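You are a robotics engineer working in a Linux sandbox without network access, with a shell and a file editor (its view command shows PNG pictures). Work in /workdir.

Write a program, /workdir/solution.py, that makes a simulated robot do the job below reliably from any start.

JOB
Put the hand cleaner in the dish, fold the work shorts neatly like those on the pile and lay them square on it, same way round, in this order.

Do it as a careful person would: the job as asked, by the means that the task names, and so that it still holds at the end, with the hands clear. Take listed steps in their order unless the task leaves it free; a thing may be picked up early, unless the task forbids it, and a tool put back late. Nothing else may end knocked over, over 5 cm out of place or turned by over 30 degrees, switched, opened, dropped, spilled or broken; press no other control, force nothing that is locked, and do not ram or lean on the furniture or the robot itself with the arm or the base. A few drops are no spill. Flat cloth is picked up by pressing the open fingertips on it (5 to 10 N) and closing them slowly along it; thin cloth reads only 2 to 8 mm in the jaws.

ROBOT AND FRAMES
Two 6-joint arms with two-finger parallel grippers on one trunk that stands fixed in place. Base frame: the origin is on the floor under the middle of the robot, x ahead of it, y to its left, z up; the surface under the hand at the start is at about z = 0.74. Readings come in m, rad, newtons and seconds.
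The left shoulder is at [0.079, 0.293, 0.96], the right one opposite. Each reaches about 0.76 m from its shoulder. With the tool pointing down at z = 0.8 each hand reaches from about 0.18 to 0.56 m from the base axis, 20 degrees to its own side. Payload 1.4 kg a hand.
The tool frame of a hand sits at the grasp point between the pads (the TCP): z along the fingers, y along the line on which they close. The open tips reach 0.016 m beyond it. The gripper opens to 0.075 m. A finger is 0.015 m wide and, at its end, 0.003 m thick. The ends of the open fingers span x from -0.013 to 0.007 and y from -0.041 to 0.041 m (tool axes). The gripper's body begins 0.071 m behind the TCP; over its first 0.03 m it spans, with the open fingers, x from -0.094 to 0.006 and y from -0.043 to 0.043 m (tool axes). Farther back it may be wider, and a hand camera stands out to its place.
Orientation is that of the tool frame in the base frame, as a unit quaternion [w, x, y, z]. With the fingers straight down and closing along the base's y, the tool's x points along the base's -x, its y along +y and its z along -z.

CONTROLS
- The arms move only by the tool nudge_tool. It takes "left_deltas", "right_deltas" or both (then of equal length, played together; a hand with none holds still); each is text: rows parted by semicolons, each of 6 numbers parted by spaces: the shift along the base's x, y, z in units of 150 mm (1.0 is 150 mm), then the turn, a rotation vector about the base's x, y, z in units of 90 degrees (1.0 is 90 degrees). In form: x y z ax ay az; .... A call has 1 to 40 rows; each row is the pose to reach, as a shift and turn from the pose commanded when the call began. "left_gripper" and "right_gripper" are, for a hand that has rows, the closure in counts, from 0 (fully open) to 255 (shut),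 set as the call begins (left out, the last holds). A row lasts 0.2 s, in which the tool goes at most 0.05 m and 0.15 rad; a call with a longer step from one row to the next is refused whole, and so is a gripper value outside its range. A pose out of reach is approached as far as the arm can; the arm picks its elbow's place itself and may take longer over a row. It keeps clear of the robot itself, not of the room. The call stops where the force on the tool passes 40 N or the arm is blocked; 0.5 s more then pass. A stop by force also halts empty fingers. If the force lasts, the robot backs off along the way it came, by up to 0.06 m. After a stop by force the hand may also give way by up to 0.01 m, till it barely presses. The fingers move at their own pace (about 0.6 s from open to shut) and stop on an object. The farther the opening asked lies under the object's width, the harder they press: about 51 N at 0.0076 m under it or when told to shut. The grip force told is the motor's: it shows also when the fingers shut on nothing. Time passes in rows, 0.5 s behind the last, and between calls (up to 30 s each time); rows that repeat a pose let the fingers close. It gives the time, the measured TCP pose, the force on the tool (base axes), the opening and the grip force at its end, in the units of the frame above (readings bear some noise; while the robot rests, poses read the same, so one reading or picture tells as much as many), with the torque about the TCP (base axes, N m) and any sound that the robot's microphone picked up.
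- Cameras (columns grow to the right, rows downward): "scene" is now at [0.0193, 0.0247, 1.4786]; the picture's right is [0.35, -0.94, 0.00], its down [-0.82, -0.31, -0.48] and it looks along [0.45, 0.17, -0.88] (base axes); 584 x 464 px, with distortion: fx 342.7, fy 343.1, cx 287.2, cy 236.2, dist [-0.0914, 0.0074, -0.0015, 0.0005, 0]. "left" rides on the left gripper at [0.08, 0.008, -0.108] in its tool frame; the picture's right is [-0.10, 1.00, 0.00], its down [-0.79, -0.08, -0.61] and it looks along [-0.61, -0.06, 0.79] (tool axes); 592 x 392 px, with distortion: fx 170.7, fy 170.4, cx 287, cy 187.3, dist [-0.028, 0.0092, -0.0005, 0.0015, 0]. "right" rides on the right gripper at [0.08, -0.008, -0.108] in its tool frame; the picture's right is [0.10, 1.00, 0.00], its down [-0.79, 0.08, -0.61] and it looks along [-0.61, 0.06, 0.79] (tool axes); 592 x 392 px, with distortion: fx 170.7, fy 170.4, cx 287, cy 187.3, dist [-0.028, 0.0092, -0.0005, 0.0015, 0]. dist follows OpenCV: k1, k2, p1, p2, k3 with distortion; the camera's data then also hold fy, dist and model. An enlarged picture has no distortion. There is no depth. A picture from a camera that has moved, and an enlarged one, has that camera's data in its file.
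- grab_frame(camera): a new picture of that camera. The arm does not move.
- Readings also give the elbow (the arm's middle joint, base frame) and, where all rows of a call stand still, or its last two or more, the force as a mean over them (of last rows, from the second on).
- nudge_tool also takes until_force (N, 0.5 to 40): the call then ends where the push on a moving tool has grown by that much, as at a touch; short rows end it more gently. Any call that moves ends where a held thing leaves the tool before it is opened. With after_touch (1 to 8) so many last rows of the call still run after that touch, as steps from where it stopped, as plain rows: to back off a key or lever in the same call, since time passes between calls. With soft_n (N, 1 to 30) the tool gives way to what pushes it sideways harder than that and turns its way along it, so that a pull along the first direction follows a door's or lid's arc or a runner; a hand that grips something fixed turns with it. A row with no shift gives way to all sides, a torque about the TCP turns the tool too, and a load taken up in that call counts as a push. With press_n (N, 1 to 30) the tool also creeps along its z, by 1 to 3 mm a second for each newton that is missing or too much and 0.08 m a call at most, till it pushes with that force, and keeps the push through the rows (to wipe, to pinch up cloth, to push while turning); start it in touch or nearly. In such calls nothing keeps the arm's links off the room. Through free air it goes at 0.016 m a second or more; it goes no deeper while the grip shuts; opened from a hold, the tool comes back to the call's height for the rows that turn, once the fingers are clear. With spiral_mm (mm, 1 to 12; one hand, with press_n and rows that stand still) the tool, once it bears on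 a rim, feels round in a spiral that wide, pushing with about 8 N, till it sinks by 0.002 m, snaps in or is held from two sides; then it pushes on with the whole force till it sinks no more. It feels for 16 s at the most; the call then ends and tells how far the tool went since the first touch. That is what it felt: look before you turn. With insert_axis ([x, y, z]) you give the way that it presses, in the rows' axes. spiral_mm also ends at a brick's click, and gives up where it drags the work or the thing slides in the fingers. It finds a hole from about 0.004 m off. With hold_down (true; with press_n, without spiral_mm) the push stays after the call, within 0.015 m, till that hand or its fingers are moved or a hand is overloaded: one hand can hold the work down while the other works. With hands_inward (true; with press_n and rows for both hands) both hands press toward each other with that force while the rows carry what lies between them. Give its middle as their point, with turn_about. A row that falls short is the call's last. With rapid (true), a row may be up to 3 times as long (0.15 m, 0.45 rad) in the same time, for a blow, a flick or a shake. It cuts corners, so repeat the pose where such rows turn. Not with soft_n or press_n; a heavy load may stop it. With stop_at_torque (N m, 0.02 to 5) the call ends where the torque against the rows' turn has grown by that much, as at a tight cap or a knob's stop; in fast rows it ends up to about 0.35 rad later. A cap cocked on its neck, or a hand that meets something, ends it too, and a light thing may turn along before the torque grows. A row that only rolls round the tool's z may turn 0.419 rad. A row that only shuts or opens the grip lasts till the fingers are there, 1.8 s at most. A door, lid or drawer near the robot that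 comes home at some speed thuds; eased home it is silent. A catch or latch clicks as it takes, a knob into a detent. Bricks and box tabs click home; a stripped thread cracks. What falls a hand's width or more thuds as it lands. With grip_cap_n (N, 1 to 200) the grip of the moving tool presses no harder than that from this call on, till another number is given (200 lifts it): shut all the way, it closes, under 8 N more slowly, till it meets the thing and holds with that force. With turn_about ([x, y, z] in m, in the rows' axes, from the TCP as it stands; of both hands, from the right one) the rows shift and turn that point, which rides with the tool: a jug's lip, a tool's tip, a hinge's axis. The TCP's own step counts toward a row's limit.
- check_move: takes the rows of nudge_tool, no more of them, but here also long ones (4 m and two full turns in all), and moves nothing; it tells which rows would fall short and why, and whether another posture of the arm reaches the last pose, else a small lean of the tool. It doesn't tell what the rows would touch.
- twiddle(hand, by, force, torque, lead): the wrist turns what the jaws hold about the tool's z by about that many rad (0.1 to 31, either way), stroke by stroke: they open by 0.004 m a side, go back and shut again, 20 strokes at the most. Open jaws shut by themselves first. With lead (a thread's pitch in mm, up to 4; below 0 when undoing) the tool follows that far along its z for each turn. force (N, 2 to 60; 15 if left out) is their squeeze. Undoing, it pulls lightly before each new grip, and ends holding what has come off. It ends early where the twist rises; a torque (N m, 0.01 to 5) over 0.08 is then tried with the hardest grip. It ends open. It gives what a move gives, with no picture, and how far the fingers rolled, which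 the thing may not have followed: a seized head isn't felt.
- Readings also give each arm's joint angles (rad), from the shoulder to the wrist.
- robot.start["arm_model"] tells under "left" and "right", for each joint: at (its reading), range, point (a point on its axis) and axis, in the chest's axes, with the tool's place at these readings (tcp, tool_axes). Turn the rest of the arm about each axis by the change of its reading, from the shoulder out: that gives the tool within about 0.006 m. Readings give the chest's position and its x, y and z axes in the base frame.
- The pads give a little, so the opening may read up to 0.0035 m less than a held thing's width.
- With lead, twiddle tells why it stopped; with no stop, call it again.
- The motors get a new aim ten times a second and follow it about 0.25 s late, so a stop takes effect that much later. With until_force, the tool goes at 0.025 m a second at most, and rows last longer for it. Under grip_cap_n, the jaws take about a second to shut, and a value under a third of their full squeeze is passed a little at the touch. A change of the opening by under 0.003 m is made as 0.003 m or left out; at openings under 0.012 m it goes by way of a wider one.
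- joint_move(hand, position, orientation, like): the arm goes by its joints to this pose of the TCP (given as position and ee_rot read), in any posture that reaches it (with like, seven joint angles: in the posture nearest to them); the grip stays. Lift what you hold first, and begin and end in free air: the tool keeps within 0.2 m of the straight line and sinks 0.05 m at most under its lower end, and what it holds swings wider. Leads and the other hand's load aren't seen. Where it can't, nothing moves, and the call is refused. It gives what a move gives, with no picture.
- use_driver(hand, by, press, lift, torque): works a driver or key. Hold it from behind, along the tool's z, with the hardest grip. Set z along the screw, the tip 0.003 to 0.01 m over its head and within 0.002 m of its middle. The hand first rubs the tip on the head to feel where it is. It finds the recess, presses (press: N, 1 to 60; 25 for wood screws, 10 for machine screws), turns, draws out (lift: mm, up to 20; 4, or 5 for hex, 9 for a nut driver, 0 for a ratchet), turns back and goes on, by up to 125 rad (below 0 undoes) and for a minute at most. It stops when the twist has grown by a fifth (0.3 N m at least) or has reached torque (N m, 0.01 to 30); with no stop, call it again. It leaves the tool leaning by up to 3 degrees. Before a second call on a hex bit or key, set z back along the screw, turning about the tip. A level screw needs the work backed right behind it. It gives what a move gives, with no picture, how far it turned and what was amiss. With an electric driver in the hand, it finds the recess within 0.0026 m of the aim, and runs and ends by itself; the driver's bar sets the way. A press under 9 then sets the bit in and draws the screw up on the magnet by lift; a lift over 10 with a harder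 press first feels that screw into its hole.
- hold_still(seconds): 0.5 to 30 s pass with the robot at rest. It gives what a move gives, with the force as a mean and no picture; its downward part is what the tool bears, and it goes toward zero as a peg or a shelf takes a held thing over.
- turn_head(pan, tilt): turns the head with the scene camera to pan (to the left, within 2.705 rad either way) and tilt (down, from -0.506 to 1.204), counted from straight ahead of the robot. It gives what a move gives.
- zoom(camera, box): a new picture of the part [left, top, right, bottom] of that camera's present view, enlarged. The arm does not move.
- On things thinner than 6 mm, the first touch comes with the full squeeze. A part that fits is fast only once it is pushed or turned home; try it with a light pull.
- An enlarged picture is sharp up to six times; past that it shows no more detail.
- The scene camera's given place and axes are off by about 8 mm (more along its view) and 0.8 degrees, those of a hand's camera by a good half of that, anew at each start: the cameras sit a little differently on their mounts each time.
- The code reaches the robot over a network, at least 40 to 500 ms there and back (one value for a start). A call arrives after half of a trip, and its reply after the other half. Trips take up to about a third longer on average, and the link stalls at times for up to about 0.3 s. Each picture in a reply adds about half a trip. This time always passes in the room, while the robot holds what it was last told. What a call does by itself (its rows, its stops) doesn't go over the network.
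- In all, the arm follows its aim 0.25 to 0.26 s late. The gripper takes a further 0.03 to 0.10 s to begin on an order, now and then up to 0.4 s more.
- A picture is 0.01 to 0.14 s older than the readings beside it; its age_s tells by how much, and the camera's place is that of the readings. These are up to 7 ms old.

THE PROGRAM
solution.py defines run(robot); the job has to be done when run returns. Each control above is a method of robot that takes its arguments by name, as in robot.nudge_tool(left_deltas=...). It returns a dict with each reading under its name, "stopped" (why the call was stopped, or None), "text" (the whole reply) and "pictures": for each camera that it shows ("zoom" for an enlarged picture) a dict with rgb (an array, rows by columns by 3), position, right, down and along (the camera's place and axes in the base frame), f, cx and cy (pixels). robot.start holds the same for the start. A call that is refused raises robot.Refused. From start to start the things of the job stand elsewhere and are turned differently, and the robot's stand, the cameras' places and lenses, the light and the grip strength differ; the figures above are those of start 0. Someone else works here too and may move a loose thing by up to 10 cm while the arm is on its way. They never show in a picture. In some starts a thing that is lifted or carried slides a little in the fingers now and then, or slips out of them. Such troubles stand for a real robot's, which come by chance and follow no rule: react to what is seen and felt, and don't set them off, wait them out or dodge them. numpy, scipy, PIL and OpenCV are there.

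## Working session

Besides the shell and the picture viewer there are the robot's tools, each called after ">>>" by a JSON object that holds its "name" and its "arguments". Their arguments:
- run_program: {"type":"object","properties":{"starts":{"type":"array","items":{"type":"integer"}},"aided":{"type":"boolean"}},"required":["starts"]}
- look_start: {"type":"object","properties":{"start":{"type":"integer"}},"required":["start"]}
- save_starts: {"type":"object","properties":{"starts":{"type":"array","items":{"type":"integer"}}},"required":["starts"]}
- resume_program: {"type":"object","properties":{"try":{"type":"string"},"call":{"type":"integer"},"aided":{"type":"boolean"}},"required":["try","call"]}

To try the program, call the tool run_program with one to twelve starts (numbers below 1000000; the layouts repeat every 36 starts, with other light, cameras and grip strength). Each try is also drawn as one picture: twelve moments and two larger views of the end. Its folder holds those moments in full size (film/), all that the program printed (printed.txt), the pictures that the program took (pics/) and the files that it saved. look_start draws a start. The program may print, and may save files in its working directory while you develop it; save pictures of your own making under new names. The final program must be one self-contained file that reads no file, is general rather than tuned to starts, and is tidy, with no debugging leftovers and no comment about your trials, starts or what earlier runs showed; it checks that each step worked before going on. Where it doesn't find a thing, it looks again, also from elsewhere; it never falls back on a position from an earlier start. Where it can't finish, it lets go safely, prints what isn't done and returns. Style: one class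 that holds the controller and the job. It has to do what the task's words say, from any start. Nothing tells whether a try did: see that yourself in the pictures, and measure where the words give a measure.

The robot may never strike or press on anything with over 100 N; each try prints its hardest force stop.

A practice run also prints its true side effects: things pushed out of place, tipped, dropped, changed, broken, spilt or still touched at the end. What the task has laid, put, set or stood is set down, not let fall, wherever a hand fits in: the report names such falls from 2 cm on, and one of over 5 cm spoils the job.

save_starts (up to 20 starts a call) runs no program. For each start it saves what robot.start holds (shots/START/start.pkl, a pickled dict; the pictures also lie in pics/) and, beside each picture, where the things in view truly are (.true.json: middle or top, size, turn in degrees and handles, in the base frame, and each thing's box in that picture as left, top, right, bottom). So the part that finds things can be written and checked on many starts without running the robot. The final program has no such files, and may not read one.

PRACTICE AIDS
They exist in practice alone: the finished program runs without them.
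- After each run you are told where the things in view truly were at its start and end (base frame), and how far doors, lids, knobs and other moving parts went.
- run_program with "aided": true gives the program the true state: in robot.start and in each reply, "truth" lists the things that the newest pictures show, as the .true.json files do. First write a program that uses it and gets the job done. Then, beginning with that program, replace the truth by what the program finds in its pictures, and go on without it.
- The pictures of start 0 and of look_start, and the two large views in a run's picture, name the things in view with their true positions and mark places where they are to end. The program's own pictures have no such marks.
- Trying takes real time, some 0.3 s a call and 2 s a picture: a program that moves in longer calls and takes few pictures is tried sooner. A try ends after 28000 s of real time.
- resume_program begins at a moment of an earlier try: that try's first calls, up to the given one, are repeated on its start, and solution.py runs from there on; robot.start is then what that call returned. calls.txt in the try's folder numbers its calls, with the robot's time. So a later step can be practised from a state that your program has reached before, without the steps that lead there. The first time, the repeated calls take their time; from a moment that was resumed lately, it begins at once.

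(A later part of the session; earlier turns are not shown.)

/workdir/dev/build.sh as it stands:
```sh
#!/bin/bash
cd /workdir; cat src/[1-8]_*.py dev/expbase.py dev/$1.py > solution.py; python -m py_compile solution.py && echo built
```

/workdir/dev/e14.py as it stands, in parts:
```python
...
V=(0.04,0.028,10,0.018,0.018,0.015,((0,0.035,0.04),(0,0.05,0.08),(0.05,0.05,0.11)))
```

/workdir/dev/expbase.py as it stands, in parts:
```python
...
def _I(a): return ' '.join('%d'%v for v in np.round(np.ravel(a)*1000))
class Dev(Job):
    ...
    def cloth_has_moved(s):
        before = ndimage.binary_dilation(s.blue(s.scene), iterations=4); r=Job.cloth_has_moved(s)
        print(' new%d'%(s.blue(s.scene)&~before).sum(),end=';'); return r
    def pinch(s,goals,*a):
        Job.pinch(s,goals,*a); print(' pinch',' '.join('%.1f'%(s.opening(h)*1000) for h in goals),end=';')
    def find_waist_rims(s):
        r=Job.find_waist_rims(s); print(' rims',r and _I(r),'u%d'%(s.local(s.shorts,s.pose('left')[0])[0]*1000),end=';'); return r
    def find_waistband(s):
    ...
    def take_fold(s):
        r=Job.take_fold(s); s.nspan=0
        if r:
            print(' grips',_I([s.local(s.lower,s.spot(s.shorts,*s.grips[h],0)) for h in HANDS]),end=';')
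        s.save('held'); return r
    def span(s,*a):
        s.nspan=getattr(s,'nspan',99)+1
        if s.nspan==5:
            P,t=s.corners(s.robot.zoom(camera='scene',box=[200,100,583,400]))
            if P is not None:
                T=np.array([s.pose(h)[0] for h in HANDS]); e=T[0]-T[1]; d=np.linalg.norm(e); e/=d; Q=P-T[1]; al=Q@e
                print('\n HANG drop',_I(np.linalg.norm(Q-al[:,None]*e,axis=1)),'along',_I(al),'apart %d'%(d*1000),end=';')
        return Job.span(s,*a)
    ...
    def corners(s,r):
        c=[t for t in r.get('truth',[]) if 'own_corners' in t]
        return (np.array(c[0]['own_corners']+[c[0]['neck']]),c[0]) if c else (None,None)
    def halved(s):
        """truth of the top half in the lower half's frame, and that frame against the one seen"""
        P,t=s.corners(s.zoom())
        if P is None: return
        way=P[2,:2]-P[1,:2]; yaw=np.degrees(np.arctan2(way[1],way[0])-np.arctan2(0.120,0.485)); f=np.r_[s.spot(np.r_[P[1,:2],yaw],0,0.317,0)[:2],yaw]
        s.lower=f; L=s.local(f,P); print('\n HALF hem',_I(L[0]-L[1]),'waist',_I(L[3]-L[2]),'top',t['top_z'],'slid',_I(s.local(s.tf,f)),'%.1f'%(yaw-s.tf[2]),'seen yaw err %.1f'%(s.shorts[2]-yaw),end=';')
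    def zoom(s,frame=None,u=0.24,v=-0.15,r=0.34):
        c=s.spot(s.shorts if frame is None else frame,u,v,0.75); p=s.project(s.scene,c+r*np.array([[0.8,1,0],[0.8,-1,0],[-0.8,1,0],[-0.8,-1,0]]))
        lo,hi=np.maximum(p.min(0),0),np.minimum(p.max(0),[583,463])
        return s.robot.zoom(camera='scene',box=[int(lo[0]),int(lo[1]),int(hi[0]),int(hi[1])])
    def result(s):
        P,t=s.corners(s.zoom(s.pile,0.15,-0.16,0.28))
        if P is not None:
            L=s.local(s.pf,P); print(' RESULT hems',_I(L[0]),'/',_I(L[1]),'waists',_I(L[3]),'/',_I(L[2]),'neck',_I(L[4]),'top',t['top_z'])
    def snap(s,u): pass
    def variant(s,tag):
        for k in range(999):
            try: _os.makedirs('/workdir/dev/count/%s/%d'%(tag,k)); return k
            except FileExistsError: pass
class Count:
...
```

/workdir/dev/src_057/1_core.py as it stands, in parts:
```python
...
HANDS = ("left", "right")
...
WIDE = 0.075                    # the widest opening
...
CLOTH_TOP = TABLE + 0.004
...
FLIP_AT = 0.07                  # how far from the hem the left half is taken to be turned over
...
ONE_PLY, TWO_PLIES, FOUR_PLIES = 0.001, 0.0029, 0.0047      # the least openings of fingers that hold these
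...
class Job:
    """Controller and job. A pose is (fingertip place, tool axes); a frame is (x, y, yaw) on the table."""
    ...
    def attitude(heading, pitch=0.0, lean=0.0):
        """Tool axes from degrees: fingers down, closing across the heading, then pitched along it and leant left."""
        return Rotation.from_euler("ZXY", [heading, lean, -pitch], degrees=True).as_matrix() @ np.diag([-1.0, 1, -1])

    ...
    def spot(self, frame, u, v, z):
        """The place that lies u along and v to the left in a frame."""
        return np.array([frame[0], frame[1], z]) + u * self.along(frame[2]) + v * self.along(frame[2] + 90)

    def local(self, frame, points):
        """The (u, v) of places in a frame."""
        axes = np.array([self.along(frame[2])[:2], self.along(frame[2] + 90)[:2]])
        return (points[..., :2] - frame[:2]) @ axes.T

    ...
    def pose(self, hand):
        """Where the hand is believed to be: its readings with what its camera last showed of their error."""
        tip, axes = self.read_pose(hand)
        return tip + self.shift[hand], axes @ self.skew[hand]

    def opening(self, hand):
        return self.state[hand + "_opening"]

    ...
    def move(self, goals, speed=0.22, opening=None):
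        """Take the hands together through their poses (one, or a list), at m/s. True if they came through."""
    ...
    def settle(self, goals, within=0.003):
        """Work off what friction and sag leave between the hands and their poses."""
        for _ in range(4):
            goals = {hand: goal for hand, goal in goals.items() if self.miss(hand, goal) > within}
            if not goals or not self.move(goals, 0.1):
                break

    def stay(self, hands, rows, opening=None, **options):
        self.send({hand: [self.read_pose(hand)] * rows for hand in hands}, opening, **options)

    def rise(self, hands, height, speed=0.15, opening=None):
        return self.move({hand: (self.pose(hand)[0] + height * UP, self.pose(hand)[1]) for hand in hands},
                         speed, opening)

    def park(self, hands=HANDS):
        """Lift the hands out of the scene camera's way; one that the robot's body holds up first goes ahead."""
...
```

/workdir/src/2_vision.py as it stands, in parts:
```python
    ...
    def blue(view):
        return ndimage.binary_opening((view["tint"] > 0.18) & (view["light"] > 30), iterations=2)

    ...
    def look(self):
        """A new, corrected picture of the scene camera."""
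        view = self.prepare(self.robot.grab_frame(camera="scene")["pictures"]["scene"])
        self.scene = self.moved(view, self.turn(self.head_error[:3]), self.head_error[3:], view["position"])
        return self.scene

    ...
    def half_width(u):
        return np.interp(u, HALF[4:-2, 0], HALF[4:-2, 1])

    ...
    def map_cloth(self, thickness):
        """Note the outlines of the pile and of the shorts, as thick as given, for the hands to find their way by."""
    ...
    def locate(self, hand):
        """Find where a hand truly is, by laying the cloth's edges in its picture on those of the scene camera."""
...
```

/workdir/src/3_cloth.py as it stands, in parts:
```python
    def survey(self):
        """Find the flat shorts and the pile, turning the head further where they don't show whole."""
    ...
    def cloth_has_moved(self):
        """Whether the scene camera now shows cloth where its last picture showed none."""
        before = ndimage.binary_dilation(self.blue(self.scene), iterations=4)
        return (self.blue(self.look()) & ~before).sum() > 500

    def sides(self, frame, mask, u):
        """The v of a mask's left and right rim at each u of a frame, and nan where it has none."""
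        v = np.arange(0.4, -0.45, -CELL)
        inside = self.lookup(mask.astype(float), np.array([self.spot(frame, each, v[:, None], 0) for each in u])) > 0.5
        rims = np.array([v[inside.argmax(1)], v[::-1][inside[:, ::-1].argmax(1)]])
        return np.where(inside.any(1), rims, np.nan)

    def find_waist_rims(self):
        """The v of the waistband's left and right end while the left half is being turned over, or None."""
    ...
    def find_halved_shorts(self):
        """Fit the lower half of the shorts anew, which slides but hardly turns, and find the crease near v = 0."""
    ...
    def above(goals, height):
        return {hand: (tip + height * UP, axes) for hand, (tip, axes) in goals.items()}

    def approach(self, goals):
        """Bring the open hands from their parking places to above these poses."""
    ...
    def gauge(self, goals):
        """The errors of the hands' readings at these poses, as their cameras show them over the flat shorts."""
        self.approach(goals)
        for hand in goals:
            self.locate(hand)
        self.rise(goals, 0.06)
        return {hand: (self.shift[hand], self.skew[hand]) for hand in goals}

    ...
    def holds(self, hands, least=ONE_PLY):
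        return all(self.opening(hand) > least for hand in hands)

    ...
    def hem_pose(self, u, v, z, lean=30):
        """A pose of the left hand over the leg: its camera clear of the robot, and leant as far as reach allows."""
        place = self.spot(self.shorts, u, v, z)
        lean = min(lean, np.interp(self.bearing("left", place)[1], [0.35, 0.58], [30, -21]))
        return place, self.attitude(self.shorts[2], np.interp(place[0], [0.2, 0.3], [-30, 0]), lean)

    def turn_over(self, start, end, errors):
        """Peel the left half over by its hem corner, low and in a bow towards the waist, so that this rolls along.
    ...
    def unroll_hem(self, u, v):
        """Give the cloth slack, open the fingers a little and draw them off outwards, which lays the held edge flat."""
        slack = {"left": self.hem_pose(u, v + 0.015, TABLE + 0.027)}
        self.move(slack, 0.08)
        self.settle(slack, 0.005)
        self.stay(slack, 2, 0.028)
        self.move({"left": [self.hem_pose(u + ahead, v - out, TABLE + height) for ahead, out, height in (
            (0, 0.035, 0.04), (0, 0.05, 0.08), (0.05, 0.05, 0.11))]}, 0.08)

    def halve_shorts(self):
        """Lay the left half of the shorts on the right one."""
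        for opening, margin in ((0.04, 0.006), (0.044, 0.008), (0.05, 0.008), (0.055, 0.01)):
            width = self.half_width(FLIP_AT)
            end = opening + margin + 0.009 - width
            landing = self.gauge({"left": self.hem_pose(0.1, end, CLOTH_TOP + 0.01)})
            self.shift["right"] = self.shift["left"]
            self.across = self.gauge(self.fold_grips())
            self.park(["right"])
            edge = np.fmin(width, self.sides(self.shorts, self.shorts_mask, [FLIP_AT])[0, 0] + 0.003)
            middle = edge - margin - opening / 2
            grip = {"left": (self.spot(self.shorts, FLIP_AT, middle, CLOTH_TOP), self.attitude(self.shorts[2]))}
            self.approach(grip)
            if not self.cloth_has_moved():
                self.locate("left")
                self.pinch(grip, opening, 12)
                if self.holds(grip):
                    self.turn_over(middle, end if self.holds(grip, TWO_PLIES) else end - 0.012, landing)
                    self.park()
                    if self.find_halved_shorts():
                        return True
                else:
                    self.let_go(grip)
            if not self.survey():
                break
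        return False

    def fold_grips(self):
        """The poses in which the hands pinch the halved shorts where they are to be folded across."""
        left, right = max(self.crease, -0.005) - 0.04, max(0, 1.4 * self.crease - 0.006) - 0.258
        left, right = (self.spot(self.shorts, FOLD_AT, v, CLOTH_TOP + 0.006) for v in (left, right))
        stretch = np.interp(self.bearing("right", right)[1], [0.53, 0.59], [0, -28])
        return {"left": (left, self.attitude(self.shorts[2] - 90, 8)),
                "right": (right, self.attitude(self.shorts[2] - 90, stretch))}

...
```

View /workdir/pics/a.png

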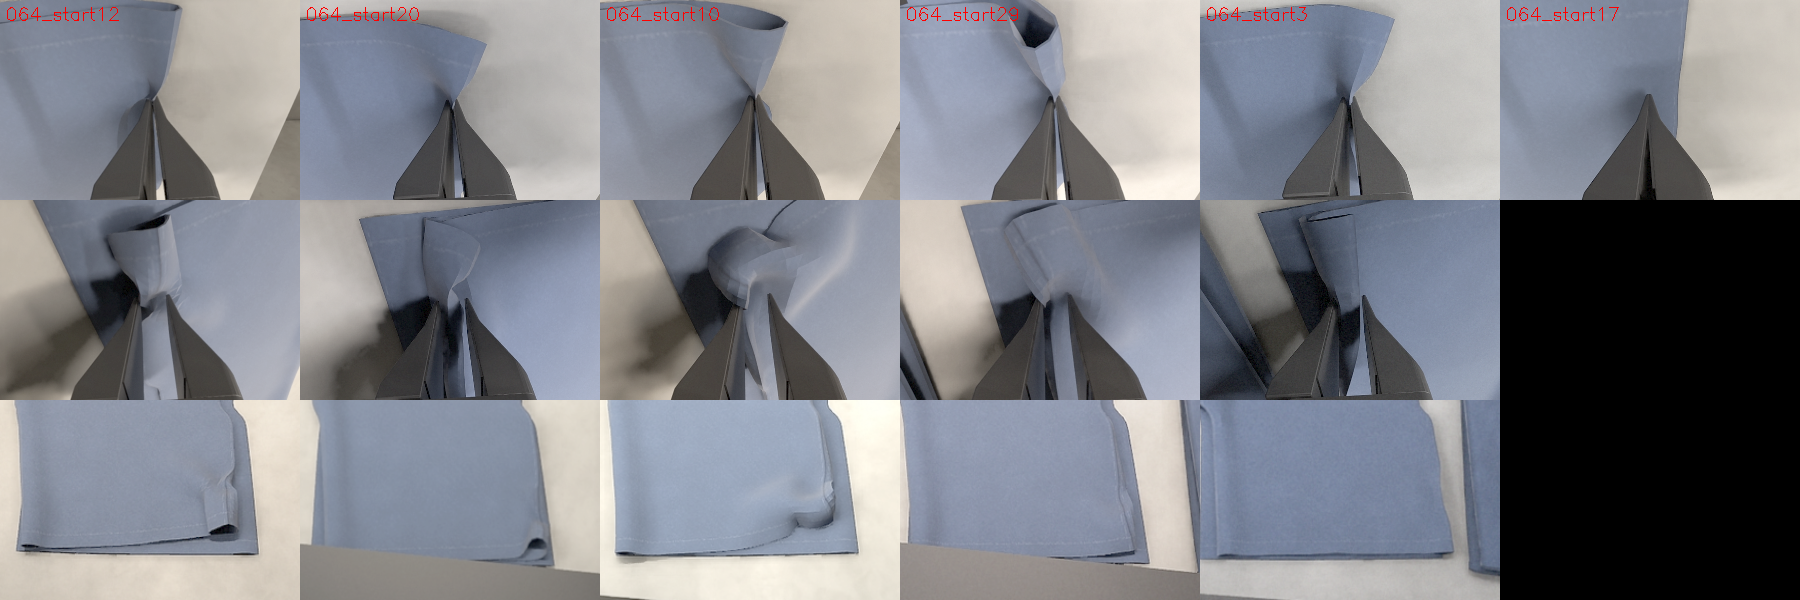

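```bash
cd /workdir; grep -n "grip_cap" dev/*.py dev/src_030/*.py | cut -c1-230; sed -n 1,40p dev/e10.py | cut -c1-220; for d in runs/03[7-9]_* runs/041_*; do echo $d $(cut -c1-200 $d/printed.txt | head -2); done | head -20
```

```text
dev/src_030/3_cloth.py:77:        self.stay(goals, 2, 0.0, grip_cap_n=200, **press)
dev/src_030/3_cloth.py:79:            self.stay(goals, 2, 0.0, grip_cap_n=45)
class D0(Dev):
    verbose=HANDS
    def show(s,tag):
        for h in s.verbose:
            t,a=s.pose(h); e=Rotation.from_matrix(a@np.diag([-1.,1,-1])).as_euler('ZXY',degrees=True)
            print(tag,h[0],_I(s.local(s.shorts,t)),'z%d'%(t[2]*1000),'h%.0f l%.0f p%.0f'%(e[0],e[1],-e[2]),'F',np.round(s.state[h+'_ft_force']).astype(int),'el %.2f'%s.state[h+'_joint angles'][3],'op%.1f'%(s.opening(h)*1
        print()
    def send(s,rows,*a,**k):
        Dev.send(s,rows,*a,**k); s.show('P' if 'press_n' in k else ' ')
class D(D0):
    verbose=['left']
    on=False
    def send(s,rows,*a,**k):
        (D0 if s.on else Dev).send(s,rows,*a,**k)
    def shot(s):
        s.robot.zoom(camera='left',box=[167,90,407,250])
    def pinch(s,*a):
        Dev.pinch(s,*a); s.shot()
    def smooth_hem(s,u,v):
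        s.on=True; s.show('end'); s.shot(); s.stay(["left"], 2, 0.022); s.shot()
        s.move({"left": [s.hem_pose(u, v - 0.01, TABLE + 0.022), s.hem_pose(u, v - 0.03, TABLE + 0.022, 10)]},0.08); s.shot()
        s.move({"left": [s.hem_pose(u, v - 0.05, TABLE + 0.022, 10)]},0.08); s.shot()
        s.move({"left": [s.hem_pose(u, v - 0.07, TABLE + 0.05, 10), s.hem_pose(u + 0.05, v - 0.06, 0.85, 0)]}, 0.08); s.on=False
def run(robot):
    T=robot.start['truth']
    import glob
    c=np.array([t for t in T if 'own_corners' in t][0]['own_corners'])[:2,:2].mean(0)
    far=lambda p:np.abs(_pk.load(open(p,'rb'))['shorts'][:2]-c).sum()
    s=D(Count(robot),load=min(glob.glob('/workdir/runs/040_*/jar.pkl'),key=far)); print(s.layout); s.halve_shorts()
runs/037_start20 start l 255 -230 828 h-92 l17 p33 [-1.2, -13.3, 0.5] [1.269, 0.794, 0.0, 1.375, 0.337, 1.623, -0.45] | start r 248 -426 821 h-83 l7 p11 [3.1, 11.3, 2.6] [-0.686, -0.099, 0.0, 2.517, 0.508, 1.618, 0.76 [ 0.007 -0.005 0.003] [0.261 2.496 1.856]
runs/038_start10 [ 0.003 -0.015 0.003] [ 1.093 -2.794 -1.077] [ 0.002 -0.017 0.002] [-0.664 1.345 0.291]
runs/039_start10 l 203 -40 z810 h-85 l-1 p10 F [ 8 -1 -1] el 1.55 op74.8 | r 207 -262 z817 h-77 l10 p-7 F [-3 -2 1] el 0.64 op75.0 | l 210 -39 z777 h-85 l2 p8 F [0 2 2] el 1.64 op74.8 | r 208 -258 z768 h-77 l10 p-7 F [-2 -2 2] el 0.69 op75.0 |
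runs/041_start4 {'left': array([ 0.203, -0.039]), 'right': array([ 0.128, -0.322])} 0.0013409090909087418 {'left': array([-0.005, 0.009, 0.008]), 'right': array([-0.005, 0.001, -0.005])} [array([-1.265, -1.028, 1 goal ['157 397 880', '169 140 880'] l 159 380 z882 h-87 l10 p11 F [ 7 -4 -1] el 1.81 op9.2 | r 165 160 z877 h-73 l11 p-4 F [ 7 11 1] el 1.07 op6.7 |
```

```bash
cd /workdir; grep -l "grip_cap" runs/*/solution.py | sed 's/_start.*//' | sort -u | tr '\n' ' '; echo; for r in 004 005 006 007 008 009 010 012 014 016 020; do f=$(ls runs/${r}_*/solution.py 2>/dev/null | head -1); [ -n "$f" ] && echo "$r $(grep -h 'grip_cap' $f | sed 's/^ *//' | cut -c1-150 | head -3 | tr '\n' '|')"; done
```

```text
runs/005 runs/006 runs/007 runs/008 runs/009 runs/010 runs/011 runs/023 runs/024 runs/025 runs/026 runs/027 runs/028 runs/029 runs/030 runs/031 runs/032 runs/033 runs/034 runs/035 runs/036 runs/037 runs/038 runs/039 runs/040 runs/041 runs/042 runs/043 runs/044 runs/045 runs/046 runs/047 runs/048 runs/049 runs/050 runs/051 runs/052 runs/053 runs/054 runs/055 runs/056 runs/057 runs/058 runs/059 runs/060 runs/061 runs/062 runs/063 runs/064 runs/065 
004 
005 r=b.still(['left'],8,grip=255,press_n=7,grip_cap_n=30); b.show('shut',['left']); print(r['text'].split('head pan')[1])|
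006 s.still(list(tg),3,grip=255,press_n=press,insert_axis=[0,0,-1],grip_cap_n=cap); s.show('shut',list(tg))|
007 s.still(hands,3,grip=0,press_n=press,insert_axis=[0,0,-1],grip_cap_n=cap); s.show('shut',hands)|
008 s.still(hands,3,grip=0,press_n=press,insert_axis=[0,0,-1],grip_cap_n=cap); s.show('shut',hands)|
009 s.still(hands,3,grip=0,press_n=press,insert_axis=[0,0,-1],grip_cap_n=cap); s.show('shut',hands)|
010 s.still(hands,3,grip=0,press_n=press,insert_axis=[0,0,-1],grip_cap_n=cap); s.show('shut',hands)|
012 
014 
016 
020 
```

```bash
cd /workdir; cat > dev/e19.py <<'E'
class D(Dev):
    def pinch2(s,goals,opening,force,cap):
        press = dict(press_n=force, insert_axis=[0, 0, -1])
        s.move(s.above(goals, 0.016), 0.12, opening); s.settle(s.above(goals, 0.014))
        s.move(s.above(goals, -0.0012 * min(force,16)), 0.04)
        s.stay(goals, 3, **press); t=s.state['time_s']
        if cap==200: s.stay(goals, 2, 0.0, grip_cap_n=200, **press)
        elif cap>0:
            s.stay(goals, 8, 0.0, grip_cap_n=cap, **press); print('(%s)'%_I([s.opening(h) for h in goals]),end=''); s.stay(goals, 2, 0.0, grip_cap_n=200, **press)
        else:
            for o in np.arange(opening-0.007,0.011,-0.007): s.stay(goals,1,o,grip_cap_n=200,**press)
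            s.stay(goals, 2, 0.0, grip_cap_n=200, **press)
        s.rise(goals, 0.03, 0.1); print(' '.join('%.1f'%(s.opening(h)*1000) for h in goals),end='; ')
        s.rise(goals,-0.012,0.1); s.stay(goals,2,opening); s.rise(goals,0.07,opening=WIDE)
def run(robot):
    s=D(Count(robot)); s.survey(); k=s.variant('pinch_a'); V=[(12,200),(20,200),(12,20),(12,0)]
    for i,(u,inner) in enumerate(((0.07,0.041),(0.14,0.041),(0.3,0.13))):
        force,cap=V[(k+i)%4]; opening=0.036
        if i: s.park(); s.look(); s.map_cloth(0)
        e=s.sides(s.shorts,s.shorts_mask,[u])[:,0]
        goals={h:(s.spot(s.shorts,u,sg*(min(abs(x)+0.003,s.half_width(u)+0.02*i)-inner+opening/2),CLOTH_TOP),s.attitude(s.shorts[2])) for h,sg,x in zip(HANDS,(1,-1),e)}
        s.approach(goals); [s.locate(h) for h in HANDS]
        print('R%d F%d C%d:'%(i,force,cap),end=' '); s.pinch2(goals,opening,force,cap)
E
dev/build.sh e19
```

```text
built
```

>>> {"name": "run_program", "arguments": {"starts": [26,17,3,28,24,35,2,11], "aided": true}}

```text
start 26: the program ran to its end; ended at 69 s after 49 calls; force stops 0; side effects: none; picture: runs/066_start26/film.png
truly, at the start (base frame, m): hand cleaner middle [0.372, -0.281, 0.798], turned -93.0 degrees; dish top [0.62, -0.234, 0.744], turned -112.0 degrees; blue work shorts middle [0.468, 0.19, 0.743], its own corners (two of the hem, then the upper outer ends) [[0.214, 0.494, 0.746], [0.247, -0.139, 0.746], [0.72, 0.004, 0.747], [0.699, 0.397, 0.751]], the middle of its top edge [0.71, 0.202, 0.742], 100% lying open; folded blue shorts middle [0.374, -0.325, 0.764], turned -91.0 degrees; folded blue shorts middle [0.354, -0.325, 0.748], turned -94.0 degrees; dish middle [0.62, -0.234, 0.75], turned -112.0 degrees
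truly, at the end (base frame, m): dish top [0.62, -0.234, 0.744], turned -112.0 degrees; blue work shorts middle [0.466, 0.193, 0.743], its own corners (two of the hem, then the upper outer ends) [[0.224, 0.504, 0.744], [0.267, -0.139, 0.744], [0.713, 0.012, 0.746], [0.68, 0.403, 0.75]], the middle of its top edge [0.699, 0.209, 0.742], 96% lying open; dish middle [0.62, -0.234, 0.75], turned -112.0 degrees; folded blue shorts middle [0.354, -0.325, 0.748], turned -94.0 degrees; folded blue shorts middle [0.374, -0.325, 0.764], turned -91.0 degrees
R0 F12 C20: (5 11)3.6 5.3; R1 F12 C0: 0.0 3.6; R2 F12 C200: 3.1 1.7;

start 17: the program ran to its end; ended at 75 s after 44 calls; force stops 0; side effects: none; picture: runs/066_start17/film.png
truly, at the start (base frame, m): hand cleaner middle [0.374, -0.354, 0.798], turned -91.0 degrees; dish top [0.623, -0.23, 0.744], turned -93.0 degrees; blue work shorts middle [0.468, 0.14, 0.743], its own corners (two of the hem, then the upper outer ends) [[0.214, 0.444, 0.746], [0.247, -0.189, 0.746], [0.72, -0.046, 0.747], [0.699, 0.347, 0.751]], the middle of its top edge [0.71, 0.152, 0.742], 100% lying open; folded blue shorts middle [0.378, -0.398, 0.764], turned -90.0 degrees; folded blue shorts middle [0.358, -0.4, 0.748], turned -92.0 degrees
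truly, at the end (base frame, m): hand cleaner middle [0.374, -0.354, 0.798], turned -91.0 degrees; dish top [0.623, -0.23, 0.744], turned -93.0 degrees; blue work shorts middle [0.46, 0.124, 0.743], its own corners (two of the hem, then the upper outer ends) [[0.222, 0.437, 0.75], [0.258, -0.214, 0.742], [0.707, -0.06, 0.745], [0.679, 0.332, 0.75]], the middle of its top edge [0.694, 0.138, 0.742], 98% lying open; dish middle [0.623, -0.23, 0.75], turned -93.0 degrees; folded blue shorts middle [0.358, -0.4, 0.748], turned -92.0 degrees; folded blue shorts middle [0.378, -0.398, 0.764], turned -90.0 degrees
R0 F12 C200: 2.0 3.5; R1 F20 C200: 2.2 1.8; R2 F12 C20: (8 0)8.4 0.0;

start 3: the program ran to its end; ended at 101 s after 52 calls; force stops 0; side effects: none; picture: runs/066_start3/film.png
truly, at the start (base frame, m): hand cleaner middle [0.367, -0.229, 0.798], turned -87.0 degrees; dish top [0.697, -0.221, 0.744], turned -113.0 degrees; blue work shorts middle [0.468, 0.24, 0.743], its own corners (two of the hem, then the upper outer ends) [[0.214, 0.544, 0.746], [0.247, -0.089, 0.746], [0.72, 0.054, 0.747], [0.699, 0.447, 0.751]], the middle of its top edge [0.71, 0.252, 0.742], 100% lying open; folded blue shorts middle [0.373, -0.272, 0.764], turned -86.0 degrees; folded blue shorts middle [0.355, -0.273, 0.748], turned -88.0 degrees
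truly, at the end (base frame, m): dish top [0.697, -0.221, 0.744], turned -113.0 degrees; blue work shorts middle [0.487, 0.256, 0.744], its own corners (two of the hem, then the upper outer ends) [[0.212, 0.536, 0.748], [0.372, -0.105, 0.742], [0.75, 0.115, 0.745], [0.657, 0.482, 0.749]], the middle of its top edge [0.707, 0.3, 0.742], 91% lying open; dish middle [0.697, -0.221, 0.75], turned -113.0 degrees
R0 F12 C0:  !16 stopped in row 1 (left hand): the held thing left the tool; the commanded pose is now the measured one;1.8 2.6; R1 F12 C200: 2.2 2.1; R2 F20 C200:  !48 stopped in row 2 (right hand): the arm was blocked; the commanded pose is now the measured one;1.9 2.2;

start 28: the program ran to its end; ended at 75 s after 49 calls; force stops 0; side effects: work shorts is still touched; picture: runs/066_start28/film.png
truly, at the start (base frame, m): hand cleaner middle [0.365, -0.35, 0.798], turned -90.0 degrees; blue work shorts middle [0.468, 0.14, 0.743], its own corners (two of the hem, then the upper outer ends) [[0.214, 0.444, 0.746], [0.247, -0.189, 0.746], [0.72, -0.046, 0.747], [0.699, 0.347, 0.751]], the middle of its top edge [0.71, 0.152, 0.742], 100% lying open; folded blue shorts middle [0.369, -0.394, 0.764], turned -89.0 degrees; folded blue shorts middle [0.349, -0.397, 0.748], turned -91.0 degrees; dish middle [0.629, -0.354, 0.75], turned -67.0 degrees
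truly, at the end (base frame, m): hand cleaner middle [0.365, -0.35, 0.798], turned -90.0 degrees; blue work shorts middle [0.464, 0.137, 0.743], its own corners (two of the hem, then the upper outer ends) [[0.224, 0.452, 0.743], [0.271, -0.205, 0.742], [0.712, -0.043, 0.745], [0.679, 0.35, 0.75]], the middle of its top edge [0.696, 0.155, 0.742], 97% lying open; dish middle [0.629, -0.354, 0.75], turned -67.0 degrees; folded blue shorts middle [0.349, -0.397, 0.748], turned -91.0 degrees; folded blue shorts middle [0.369, -0.394, 0.764], turned -89.0 degrees
R0 F12 C0:  !12 stopped in row 1 (left hand): the held thing left the tool; the commanded pose is now the measured one;3.9 6.2; R1 F12 C200: 4.3 0.0; R2 F20 C200: 4.7 0.0;

start 24: the program ran to its end; ended at 89 s after 49 calls; force stops 0; side effects: none; picture: runs/066_start24/film.png
truly, at the start (base frame, m): hand cleaner middle [0.425, -0.244, 0.798], turned -89.0 degrees; dish top [0.691, -0.246, 0.744], turned -118.0 degrees; blue work shorts middle [0.518, 0.24, 0.743], its own corners (two of the hem, then the upper outer ends) [[0.264, 0.544, 0.746], [0.297, -0.089, 0.746], [0.77, 0.054, 0.747], [0.749, 0.446, 0.751]], the middle of its top edge [0.76, 0.252, 0.742], 100% lying open; folded blue shorts middle [0.43, -0.287, 0.764], turned -87.0 degrees; folded blue shorts middle [0.411, -0.289, 0.748], turned -90.0 degrees
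truly, at the end (base frame, m): blue work shorts middle [0.526, 0.246, 0.743], its own corners (two of the hem, then the upper outer ends) [[0.271, 0.541, 0.743], [0.361, -0.101, 0.745], [0.785, 0.09, 0.745], [0.728, 0.463, 0.749]], the middle of its top edge [0.757, 0.278, 0.742], 95% lying open; dish middle [0.691, -0.246, 0.75], turned -118.0 degrees; folded blue shorts middle [0.411, -0.289, 0.748], turned -90.0 degrees; folded blue shorts middle [0.43, -0.287, 0.764], turned -87.0 degrees
R0 F20 C200: 7.0 2.4; R1 F12 C20: (6 5)1.6 3.8; R2 F12 C0: 1.8 0.0;  !48 stopped in row 2 (right hand): the arm was blocked; the commanded pose is now the measured one;

start 35: the program ran to its end; ended at 101 s after 52 calls; force stops 0; side effects: work shorts is still touched; picture: runs/066_start35/film.png
truly, at the start (base frame, m): hand cleaner middle [0.429, -0.266, 0.798], turned -93.0 degrees; dish top [0.758, -0.185, 0.744], turned -57.0 degrees; blue work shorts middle [0.518, 0.24, 0.743], its own corners (two of the hem, then the upper outer ends) [[0.264, 0.544, 0.746], [0.297, -0.089, 0.746], [0.77, 0.054, 0.747], [0.749, 0.446, 0.751]], the middle of its top edge [0.76, 0.252, 0.742], 100% lying open; folded blue shorts middle [0.431, -0.309, 0.764], turned -92.0 degrees; folded blue shorts middle [0.411, -0.308, 0.748], turned -94.0 degrees
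truly, at the end (base frame, m): dish top [0.758, -0.185, 0.744], turned -57.0 degrees; blue work shorts middle [0.524, 0.236, 0.743], its own corners (two of the hem, then the upper outer ends) [[0.276, 0.543, 0.747], [0.351, -0.114, 0.742], [0.766, 0.055, 0.745], [0.74, 0.448, 0.75]], the middle of its top edge [0.756, 0.254, 0.742], 96% lying open; dish middle [0.758, -0.185, 0.75], turned -57.0 degrees; folded blue shorts middle [0.411, -0.308, 0.748], turned -94.0 degrees; folded blue shorts middle [0.431, -0.309, 0.764], turned -92.0 degrees
R0 F20 C200: 2.4 7.1; R1 F12 C20: (0 5)0.0 4.8; R2 F12 C0: 0.0 2.0;

start 2: the program ran to its end; ended at 73 s after 48 calls; force stops 0; side effects: work shorts is still touched; picture: runs/066_start2/film.png
truly, at the start (base frame, m): hand cleaner middle [0.371, -0.301, 0.798], turned -89.0 degrees; dish top [0.72, -0.162, 0.744], turned -78.0 degrees; blue work shorts middle [0.468, 0.24, 0.743], its own corners (two of the hem, then the upper outer ends) [[0.214, 0.544, 0.746], [0.247, -0.089, 0.746], [0.72, 0.054, 0.747], [0.699, 0.447, 0.751]], the middle of its top edge [0.71, 0.252, 0.742], 100% lying open; folded blue shorts middle [0.376, -0.344, 0.764], turned -88.0 degrees; folded blue shorts middle [0.356, -0.347, 0.748], turned -90.0 degrees
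truly, at the end (base frame, m): hand cleaner middle [0.371, -0.301, 0.798], turned -89.0 degrees; dish top [0.72, -0.162, 0.744], turned -78.0 degrees; blue work shorts middle [0.47, 0.243, 0.743], its own corners (two of the hem, then the upper outer ends) [[0.229, 0.556, 0.742], [0.279, -0.096, 0.749], [0.711, 0.058, 0.746], [0.69, 0.451, 0.75]], the middle of its top edge [0.703, 0.256, 0.742], 97% lying open; dish middle [0.72, -0.162, 0.75], turned -78.0 degrees
R0 F12 C200: 0.0 4.2; R1 F20 C200: 0.0 3.3; R2 F12 C20: (5 2)4.6 2.0;

start 11: the program ran to its end; ended at 89 s after 53 calls; force stops 0; side effects: work shorts is still touched; picture: runs/066_start11/film.png
truly, at the start (base frame, m): hand cleaner middle [0.426, -0.227, 0.798], turned -89.0 degrees; dish top [0.699, -0.101, 0.744], turned -59.0 degrees; blue work shorts middle [0.518, 0.24, 0.743], its own corners (two of the hem, then the upper outer ends) [[0.264, 0.544, 0.746], [0.297, -0.089, 0.746], [0.77, 0.054, 0.747], [0.749, 0.446, 0.751]], the middle of its top edge [0.76, 0.252, 0.742], 100% lying open; folded blue shorts middle [0.43, -0.271, 0.764], turned -88.0 degrees; folded blue shorts middle [0.411, -0.273, 0.748], turned -91.0 degrees
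truly, at the end (base frame, m): dish top [0.699, -0.101, 0.744], turned -59.0 degrees; blue work shorts middle [0.522, 0.233, 0.743], its own corners (two of the hem, then the upper outer ends) [[0.286, 0.547, 0.742], [0.322, -0.1, 0.748], [0.77, 0.051, 0.745], [0.735, 0.443, 0.75]], the middle of its top edge [0.755, 0.249, 0.742], 96% lying open; dish middle [0.699, -0.101, 0.75], turned -59.0 degrees; folded blue shorts middle [0.411, -0.273, 0.748], turned -91.0 degrees; folded blue shorts middle [0.43, -0.271, 0.764], turned -88.0 degrees
R0 F12 C20: (5 2)3.9 2.1; R1 F12 C0: 3.3 2.1; R2 F12 C200: 3.0 1.8;
```

```bash
cd /workdir; sed -i 's/^V=.*/V=(0.05,0.049,12,0.046,0.028,0.015,((0,0.035,0.038),(0,0.052,0.08),(0.05,0.052,0.11)))/' dev/e14.py; dev/build.sh e14
```

```text
built
```

>>> {"name": "run_program", "arguments": {"starts": [26,17,3,12,20,29,10,2], "aided": true}}

```text
start 26: the program ran to its end; ended at 47 s after 32 calls; force stops 0; side effects: none; picture: runs/067_start26/film.png
truly, at the start (base frame, m): hand cleaner middle [0.372, -0.281, 0.798], turned -93.0 degrees; dish top [0.62, -0.234, 0.744], turned -112.0 degrees; blue work shorts middle [0.468, 0.19, 0.743], its own corners (two of the hem, then the upper outer ends) [[0.214, 0.494, 0.746], [0.247, -0.139, 0.746], [0.72, 0.004, 0.747], [0.699, 0.397, 0.751]], the middle of its top edge [0.71, 0.202, 0.742], 100% lying open; folded blue shorts middle [0.374, -0.325, 0.764], turned -91.0 degrees; folded blue shorts middle [0.354, -0.325, 0.748], turned -94.0 degrees; dish middle [0.62, -0.234, 0.75], turned -112.0 degrees
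truly, at the end (base frame, m): hand cleaner middle [0.372, -0.281, 0.798], turned -93.0 degrees; dish top [0.62, -0.234, 0.744], turned -112.0 degrees; blue work shorts middle [0.468, 0.045, 0.745], its own corners (two of the hem, then the upper outer ends) [[0.245, -0.147, 0.756], [0.246, -0.141, 0.742], [0.713, 0.009, 0.743], [0.709, -0.001, 0.754]], the middle of its top edge [0.7, 0.192, 0.76], 51% lying open
 pinch 3.9; rel 64 -242 z765 op3.9;
 HALF hem -1 -6 waist -5 -10 top 0.765 slid -6 -2 1.2 seen yaw err -1.2; crease 4

start 17: the program ran to its end; ended at 42 s after 27 calls; force stops 0; side effects: none; picture: runs/067_start17/film.png
truly, at the start (base frame, m): hand cleaner middle [0.374, -0.354, 0.798], turned -91.0 degrees; dish top [0.623, -0.23, 0.744], turned -93.0 degrees; blue work shorts middle [0.468, 0.14, 0.743], its own corners (two of the hem, then the upper outer ends) [[0.214, 0.444, 0.746], [0.247, -0.189, 0.746], [0.72, -0.046, 0.747], [0.699, 0.347, 0.751]], the middle of its top edge [0.71, 0.152, 0.742], 100% lying open; folded blue shorts middle [0.378, -0.398, 0.764], turned -90.0 degrees; folded blue shorts middle [0.358, -0.4, 0.748], turned -92.0 degrees
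truly, at the end (base frame, m): hand cleaner middle [0.374, -0.354, 0.798], turned -91.0 degrees; dish top [0.623, -0.23, 0.744], turned -93.0 degrees; blue work shorts middle [0.471, -0.001, 0.746], its own corners (two of the hem, then the upper outer ends) [[0.252, -0.19, 0.762], [0.246, -0.189, 0.742], [0.715, -0.042, 0.743], [0.713, -0.041, 0.757]], the middle of its top edge [0.702, 0.148, 0.757], 51% lying open; folded blue shorts middle [0.378, -0.398, 0.764], turned -90.0 degrees
 pinch 3.8; rel 68 -241 z767 op3.6;
 HALF hem 6 -1 waist -2 1 top 0.769 slid -4 0 0.8 seen yaw err 0.1; crease 4

start 3: the program ran to its end; ended at 52 s after 31 calls; force stops 0; side effects: none; picture: runs/067_start3/film.png
truly, at the start (base frame, m): hand cleaner middle [0.367, -0.229, 0.798], turned -87.0 degrees; dish top [0.697, -0.221, 0.744], turned -113.0 degrees; blue work shorts middle [0.468, 0.24, 0.743], its own corners (two of the hem, then the upper outer ends) [[0.214, 0.544, 0.746], [0.247, -0.089, 0.746], [0.72, 0.054, 0.747], [0.699, 0.447, 0.751]], the middle of its top edge [0.71, 0.252, 0.742], 100% lying open; folded blue shorts middle [0.373, -0.272, 0.764], turned -86.0 degrees; folded blue shorts middle [0.355, -0.273, 0.748], turned -88.0 degrees
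truly, at the end (base frame, m): hand cleaner middle [0.367, -0.229, 0.798], turned -87.0 degrees; dish top [0.697, -0.221, 0.744], turned -113.0 degrees; blue work shorts middle [0.47, 0.102, 0.745], its own corners (two of the hem, then the upper outer ends) [[0.25, -0.086, 0.76], [0.246, -0.088, 0.742], [0.714, 0.059, 0.744], [0.71, 0.063, 0.757]], the middle of its top edge [0.702, 0.25, 0.757], 51% lying open; folded blue shorts middle [0.373, -0.272, 0.764], turned -86.0 degrees
 pinch 3.5; rel 66 -242 z768 op3.5;
 HALF hem 4 2 waist -4 4 top 0.767 slid -4 1 0.8 seen yaw err 0.2; crease 4

start 12: the program ran to its end; ended at 41 s after 30 calls; force stops 0; side effects: none; picture: runs/067_start12/film.png
truly, at the start (base frame, m): hand cleaner middle [0.377, -0.214, 0.798], turned -88.0 degrees; dish top [0.677, -0.19, 0.744], turned -127.0 degrees; blue work shorts middle [0.494, 0.339, 0.743], its own corners (two of the hem, then the upper outer ends) [[0.239, 0.642, 0.747], [0.275, 0.009, 0.747], [0.747, 0.155, 0.747], [0.724, 0.547, 0.751]], the middle of its top edge [0.736, 0.353, 0.742], 100% lying open; folded blue shorts middle [0.382, -0.257, 0.764], turned -87.0 degrees; folded blue shorts middle [0.363, -0.259, 0.748], turned -90.0 degrees; dish middle [0.677, -0.19, 0.75], turned -127.0 degrees
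truly, at the end (base frame, m): hand cleaner middle [0.377, -0.214, 0.798], turned -88.0 degrees; dish top [0.677, -0.19, 0.744], turned -127.0 degrees; blue work shorts middle [0.495, 0.21, 0.745], its own corners (two of the hem, then the upper outer ends) [[0.274, 0.032, 0.761], [0.274, 0.011, 0.742], [0.738, 0.161, 0.745], [0.737, 0.183, 0.757]], the middle of its top edge [0.726, 0.359, 0.746], 52% lying open; folded blue shorts middle [0.382, -0.257, 0.764], turned -87.0 degrees
 pinch 3.4; rel 67 -242 z770 op3.4;
 HALF hem 1 21 waist 1 22 top 0.766 slid -5 2 1.0 seen yaw err -0.7; crease 8

start 20: the program ran to its end; ended at 51 s after 29 calls; force stops 0; side effects: none; picture: runs/067_start20/film.png
truly, at the start (base frame, m): hand cleaner middle [0.306, -0.284, 0.798], turned -89.0 degrees; dish top [0.612, -0.126, 0.744], turned -100.0 degrees; blue work shorts middle [0.418, 0.24, 0.743], its own corners (two of the hem, then the upper outer ends) [[0.164, 0.544, 0.746], [0.197, -0.089, 0.746], [0.67, 0.054, 0.747], [0.649, 0.447, 0.751]], the middle of its top edge [0.66, 0.252, 0.742], 100% lying open; folded blue shorts middle [0.311, -0.328, 0.764], turned -88.0 degrees; folded blue shorts middle [0.291, -0.331, 0.748], turned -91.0 degrees; dish middle [0.612, -0.126, 0.75], turned -100.0 degrees
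truly, at the end (base frame, m): hand cleaner middle [0.306, -0.284, 0.798], turned -89.0 degrees; dish top [0.612, -0.126, 0.744], turned -100.0 degrees; blue work shorts middle [0.411, 0.103, 0.746], its own corners (two of the hem, then the upper outer ends) [[0.189, -0.077, 0.763], [0.19, -0.09, 0.742], [0.657, 0.065, 0.744], [0.65, 0.066, 0.757]], the middle of its top edge [0.64, 0.255, 0.756], 50% lying open
 pinch 3.7; rel 60 -241 z767 op3.7;
 HALF hem 0 13 waist -7 2 top 0.771 slid -15 -1 1.7 seen yaw err -1.8; crease 0

start 29: the program ran to its end; ended at 51 s after 31 calls; force stops 0; side effects: none; picture: runs/067_start29/film.png
truly, at the start (base frame, m): hand cleaner middle [0.314, -0.305, 0.798], turned -86.0 degrees; dish top [0.666, -0.213, 0.744], turned -82.0 degrees; blue work shorts middle [0.418, 0.19, 0.743], its own corners (two of the hem, then the upper outer ends) [[0.164, 0.494, 0.746], [0.197, -0.139, 0.746], [0.67, 0.004, 0.747], [0.649, 0.397, 0.751]], the middle of its top edge [0.66, 0.202, 0.742], 100% lying open; folded blue shorts middle [0.321, -0.348, 0.764], turned -84.0 degrees; folded blue shorts middle [0.303, -0.349, 0.748], turned -87.0 degrees; dish middle [0.666, -0.213, 0.75], turned -82.0 degrees
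truly, at the end (base frame, m): hand cleaner middle [0.314, -0.305, 0.798], turned -86.0 degrees; dish top [0.666, -0.213, 0.744], turned -82.0 degrees; blue work shorts middle [0.412, 0.054, 0.746], its own corners (two of the hem, then the upper outer ends) [[0.195, -0.134, 0.762], [0.193, -0.138, 0.742], [0.657, 0.016, 0.744], [0.652, 0.019, 0.757]], the middle of its top edge [0.64, 0.207, 0.757], 50% lying open
 pinch 3.8; rel 63 -242 z764 op3.8;
 HALF hem 2 4 waist -5 3 top 0.77 slid -12 1 1.7 seen yaw err -2.0; crease 0

start 10: the program ran to its end; ended at 45 s after 30 calls; force stops 0; side effects: none; picture: runs/067_start10/film.png
truly, at the start (base frame, m): hand cleaner middle [0.42, -0.219, 0.798], turned -90.0 degrees; dish top [0.686, -0.098, 0.744], turned -111.0 degrees; blue work shorts middle [0.514, 0.341, 0.743], its own corners (two of the hem, then the upper outer ends) [[0.253, 0.639, 0.746], [0.301, 0.007, 0.746], [0.77, 0.162, 0.747], [0.739, 0.553, 0.751]], the middle of its top edge [0.755, 0.359, 0.742], 100% lying open; folded blue shorts middle [0.423, -0.263, 0.764], turned -89.0 degrees; folded blue shorts middle [0.404, -0.266, 0.748], turned -92.0 degrees; dish middle [0.686, -0.098, 0.75], turned -111.0 degrees
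truly, at the end (base frame, m): hand cleaner middle [0.42, -0.219, 0.798], turned -90.0 degrees; dish top [0.686, -0.098, 0.744], turned -111.0 degrees; blue work shorts middle [0.516, 0.205, 0.745], its own corners (two of the hem, then the upper outer ends) [[0.301, 0.019, 0.77], [0.3, 0.006, 0.743], [0.762, 0.168, 0.744], [0.758, 0.178, 0.758]], the middle of its top edge [0.741, 0.363, 0.752], 50% lying open
 pinch 3.2; rel 68 -240 z767 op3.2;
 HALF hem 2 13 waist -3 10 top 0.77 slid -7 -1 1.3 seen yaw err -1.2; crease -1

start 2: the program ran to its end; ended at 51 s after 31 calls; force stops 0; side effects: none; picture: runs/067_start2/film.png
truly, at the start (base frame, m): hand cleaner middle [0.371, -0.301, 0.798], turned -89.0 degrees; dish top [0.72, -0.162, 0.744], turned -78.0 degrees; blue work shorts middle [0.468, 0.24, 0.743], its own corners (two of the hem, then the upper outer ends) [[0.214, 0.544, 0.746], [0.247, -0.089, 0.746], [0.72, 0.054, 0.747], [0.699, 0.447, 0.751]], the middle of its top edge [0.71, 0.252, 0.742], 100% lying open; folded blue shorts middle [0.376, -0.344, 0.764], turned -88.0 degrees; folded blue shorts middle [0.356, -0.347, 0.748], turned -90.0 degrees
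truly, at the end (base frame, m): hand cleaner middle [0.371, -0.301, 0.798], turned -89.0 degrees; dish top [0.72, -0.162, 0.744], turned -78.0 degrees; blue work shorts middle [0.47, 0.1, 0.745], its own corners (two of the hem, then the upper outer ends) [[0.247, -0.088, 0.761], [0.247, -0.089, 0.742], [0.713, 0.059, 0.743], [0.71, 0.056, 0.757]], the middle of its top edge [0.701, 0.247, 0.758], 51% lying open; folded blue shorts middle [0.376, -0.344, 0.764], turned -88.0 degrees; folded blue shorts middle [0.356, -0.347, 0.748], turned -90.0 degrees
 pinch 3.5; rel 68 -240 z765 op3.5;
 HALF hem 0 1 waist -3 -3 top 0.769 slid -4 0 1.0 seen yaw err -1.4; crease 4
```

```bash
cd /workdir; python - <<'E'
p='/workdir/src/3_cloth.py'; s=open(p).read()
old=s[s.index("    def halve_shorts(self):"):s.index("    def fold_grips(self):")]
new='''    def halve_shorts(self):
        """Lay the left half of the shorts on the right one."""
        for opening, least in ((0.05, TWO_PLIES), (0.056, ONE_PLY), (0.06, ONE_PLY), (0.06, ONE_PLY)):
            width = self.half_width(FLIP_AT)
            end = opening + 0.006 - width
            landing = self.gauge({"left": self.hem_pose(0.1, end, CLOTH_TOP + 0.01)})
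            self.shift["right"] = self.shift["left"]
            self.across = self.gauge(self.fold_grips())
            self.park(["right"])
            edge = self.sides(self.shorts, self.shorts_mask, [FLIP_AT])[0, 0]
            middle = (edge if abs(edge - width) > 0.004 else width) + 0.001 - opening / 2
            grip = {"left": (self.spot(self.shorts, FLIP_AT, middle, CLOTH_TOP), self.attitude(self.shorts[2]))}
            self.approach(grip)
            if not self.cloth_has_moved():
                self.locate("left")
                self.pinch(grip, opening, 12)
                if self.holds(grip, least):
                    self.turn_over(middle, end, landing)
                    self.park()
                    if self.find_halved_shorts():
                        return True
                else:
                    self.move(self.above(grip, 0.012), 0.1)
                    self.stay(grip, 2, opening)
                    self.rise(grip, 0.06)
            if not self.survey():
                break
        return False

'''
s=s.replace(old,new).replace("(0, 0.035, 0.04), (0, 0.05, 0.08), (0.05, 0.05, 0.11))","(0, 0.035, 0.038), (0, 0.052, 0.08), (0.05, 0.052, 0.11))")
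open(p,'w').write(s)
p='/workdir/dev/expbase.py'; s=open(p).read()
s=s.replace("s.lower=f; L=s.local(f,P);","s.lower=f; L=s.before=s.local(f,P);")
s=s.replace("""            print(' grips',_I([s.local(s.lower,s.spot(s.shorts,*s.grips[h],0)) for h in HANDS]),end=';')
""","""            P,t=s.corners(s.zoom())
            if P is not None: print(' drawn',' / '.join(_I(d) for d in s.local(s.lower,P)-s.before),end=';')
""")
s=s.replace("if s.nspan==5:","if s.nspan==-5:")
s=s.replace("""    def pinch(s,goals,*a):
""","""    def stay(s,hands,rows,opening=None,**k):
        w=lambda:' | '.join('%d,%.1f'%(s.local(s.shorts,s.pose(h)[0])[0]*1000,np.degrees(np.arcsin(s.pose(h)[1][2,1]))) for h in hands)
        two='press_n' in k and k['press_n']>10 and len(hands)==2
        if two and opening is None: print('\\n touch',w(),end=';')
        Job.stay(s,hands,rows,opening,**k)
        if two: print(' press' if opening is None else ' shut',w(),end=';')
    def pinch(s,goals,*a):
""")
s=s.replace("r=Job.find_waist_rims(s); print(' rims',r and _I(r),'u%d'%(s.local(s.shorts,s.pose('left')[0])[0]*1000),end=';'); return r","r=Job.find_waist_rims(s); print(' rim',r and _I(r[0]-r[1]),end=''); return r")
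s=s.replace("print(' new%d'%(s.blue(s.scene)&~before).sum(),end=';'); return r","n=(s.blue(s.scene)&~before).sum(); n>200 and print(' new%d'%n,end=';'); return r")
s=s.replace("'neck',_I(L[4]),'top',t['top_z'])","'neck',_I(L[4]),'top',t['top_z'],'m',_I((0.485-L[2,0]+L[1,0])/2))")
open(p,'w').write(s)
E
dev/build.sh f1
```

```text
built
```

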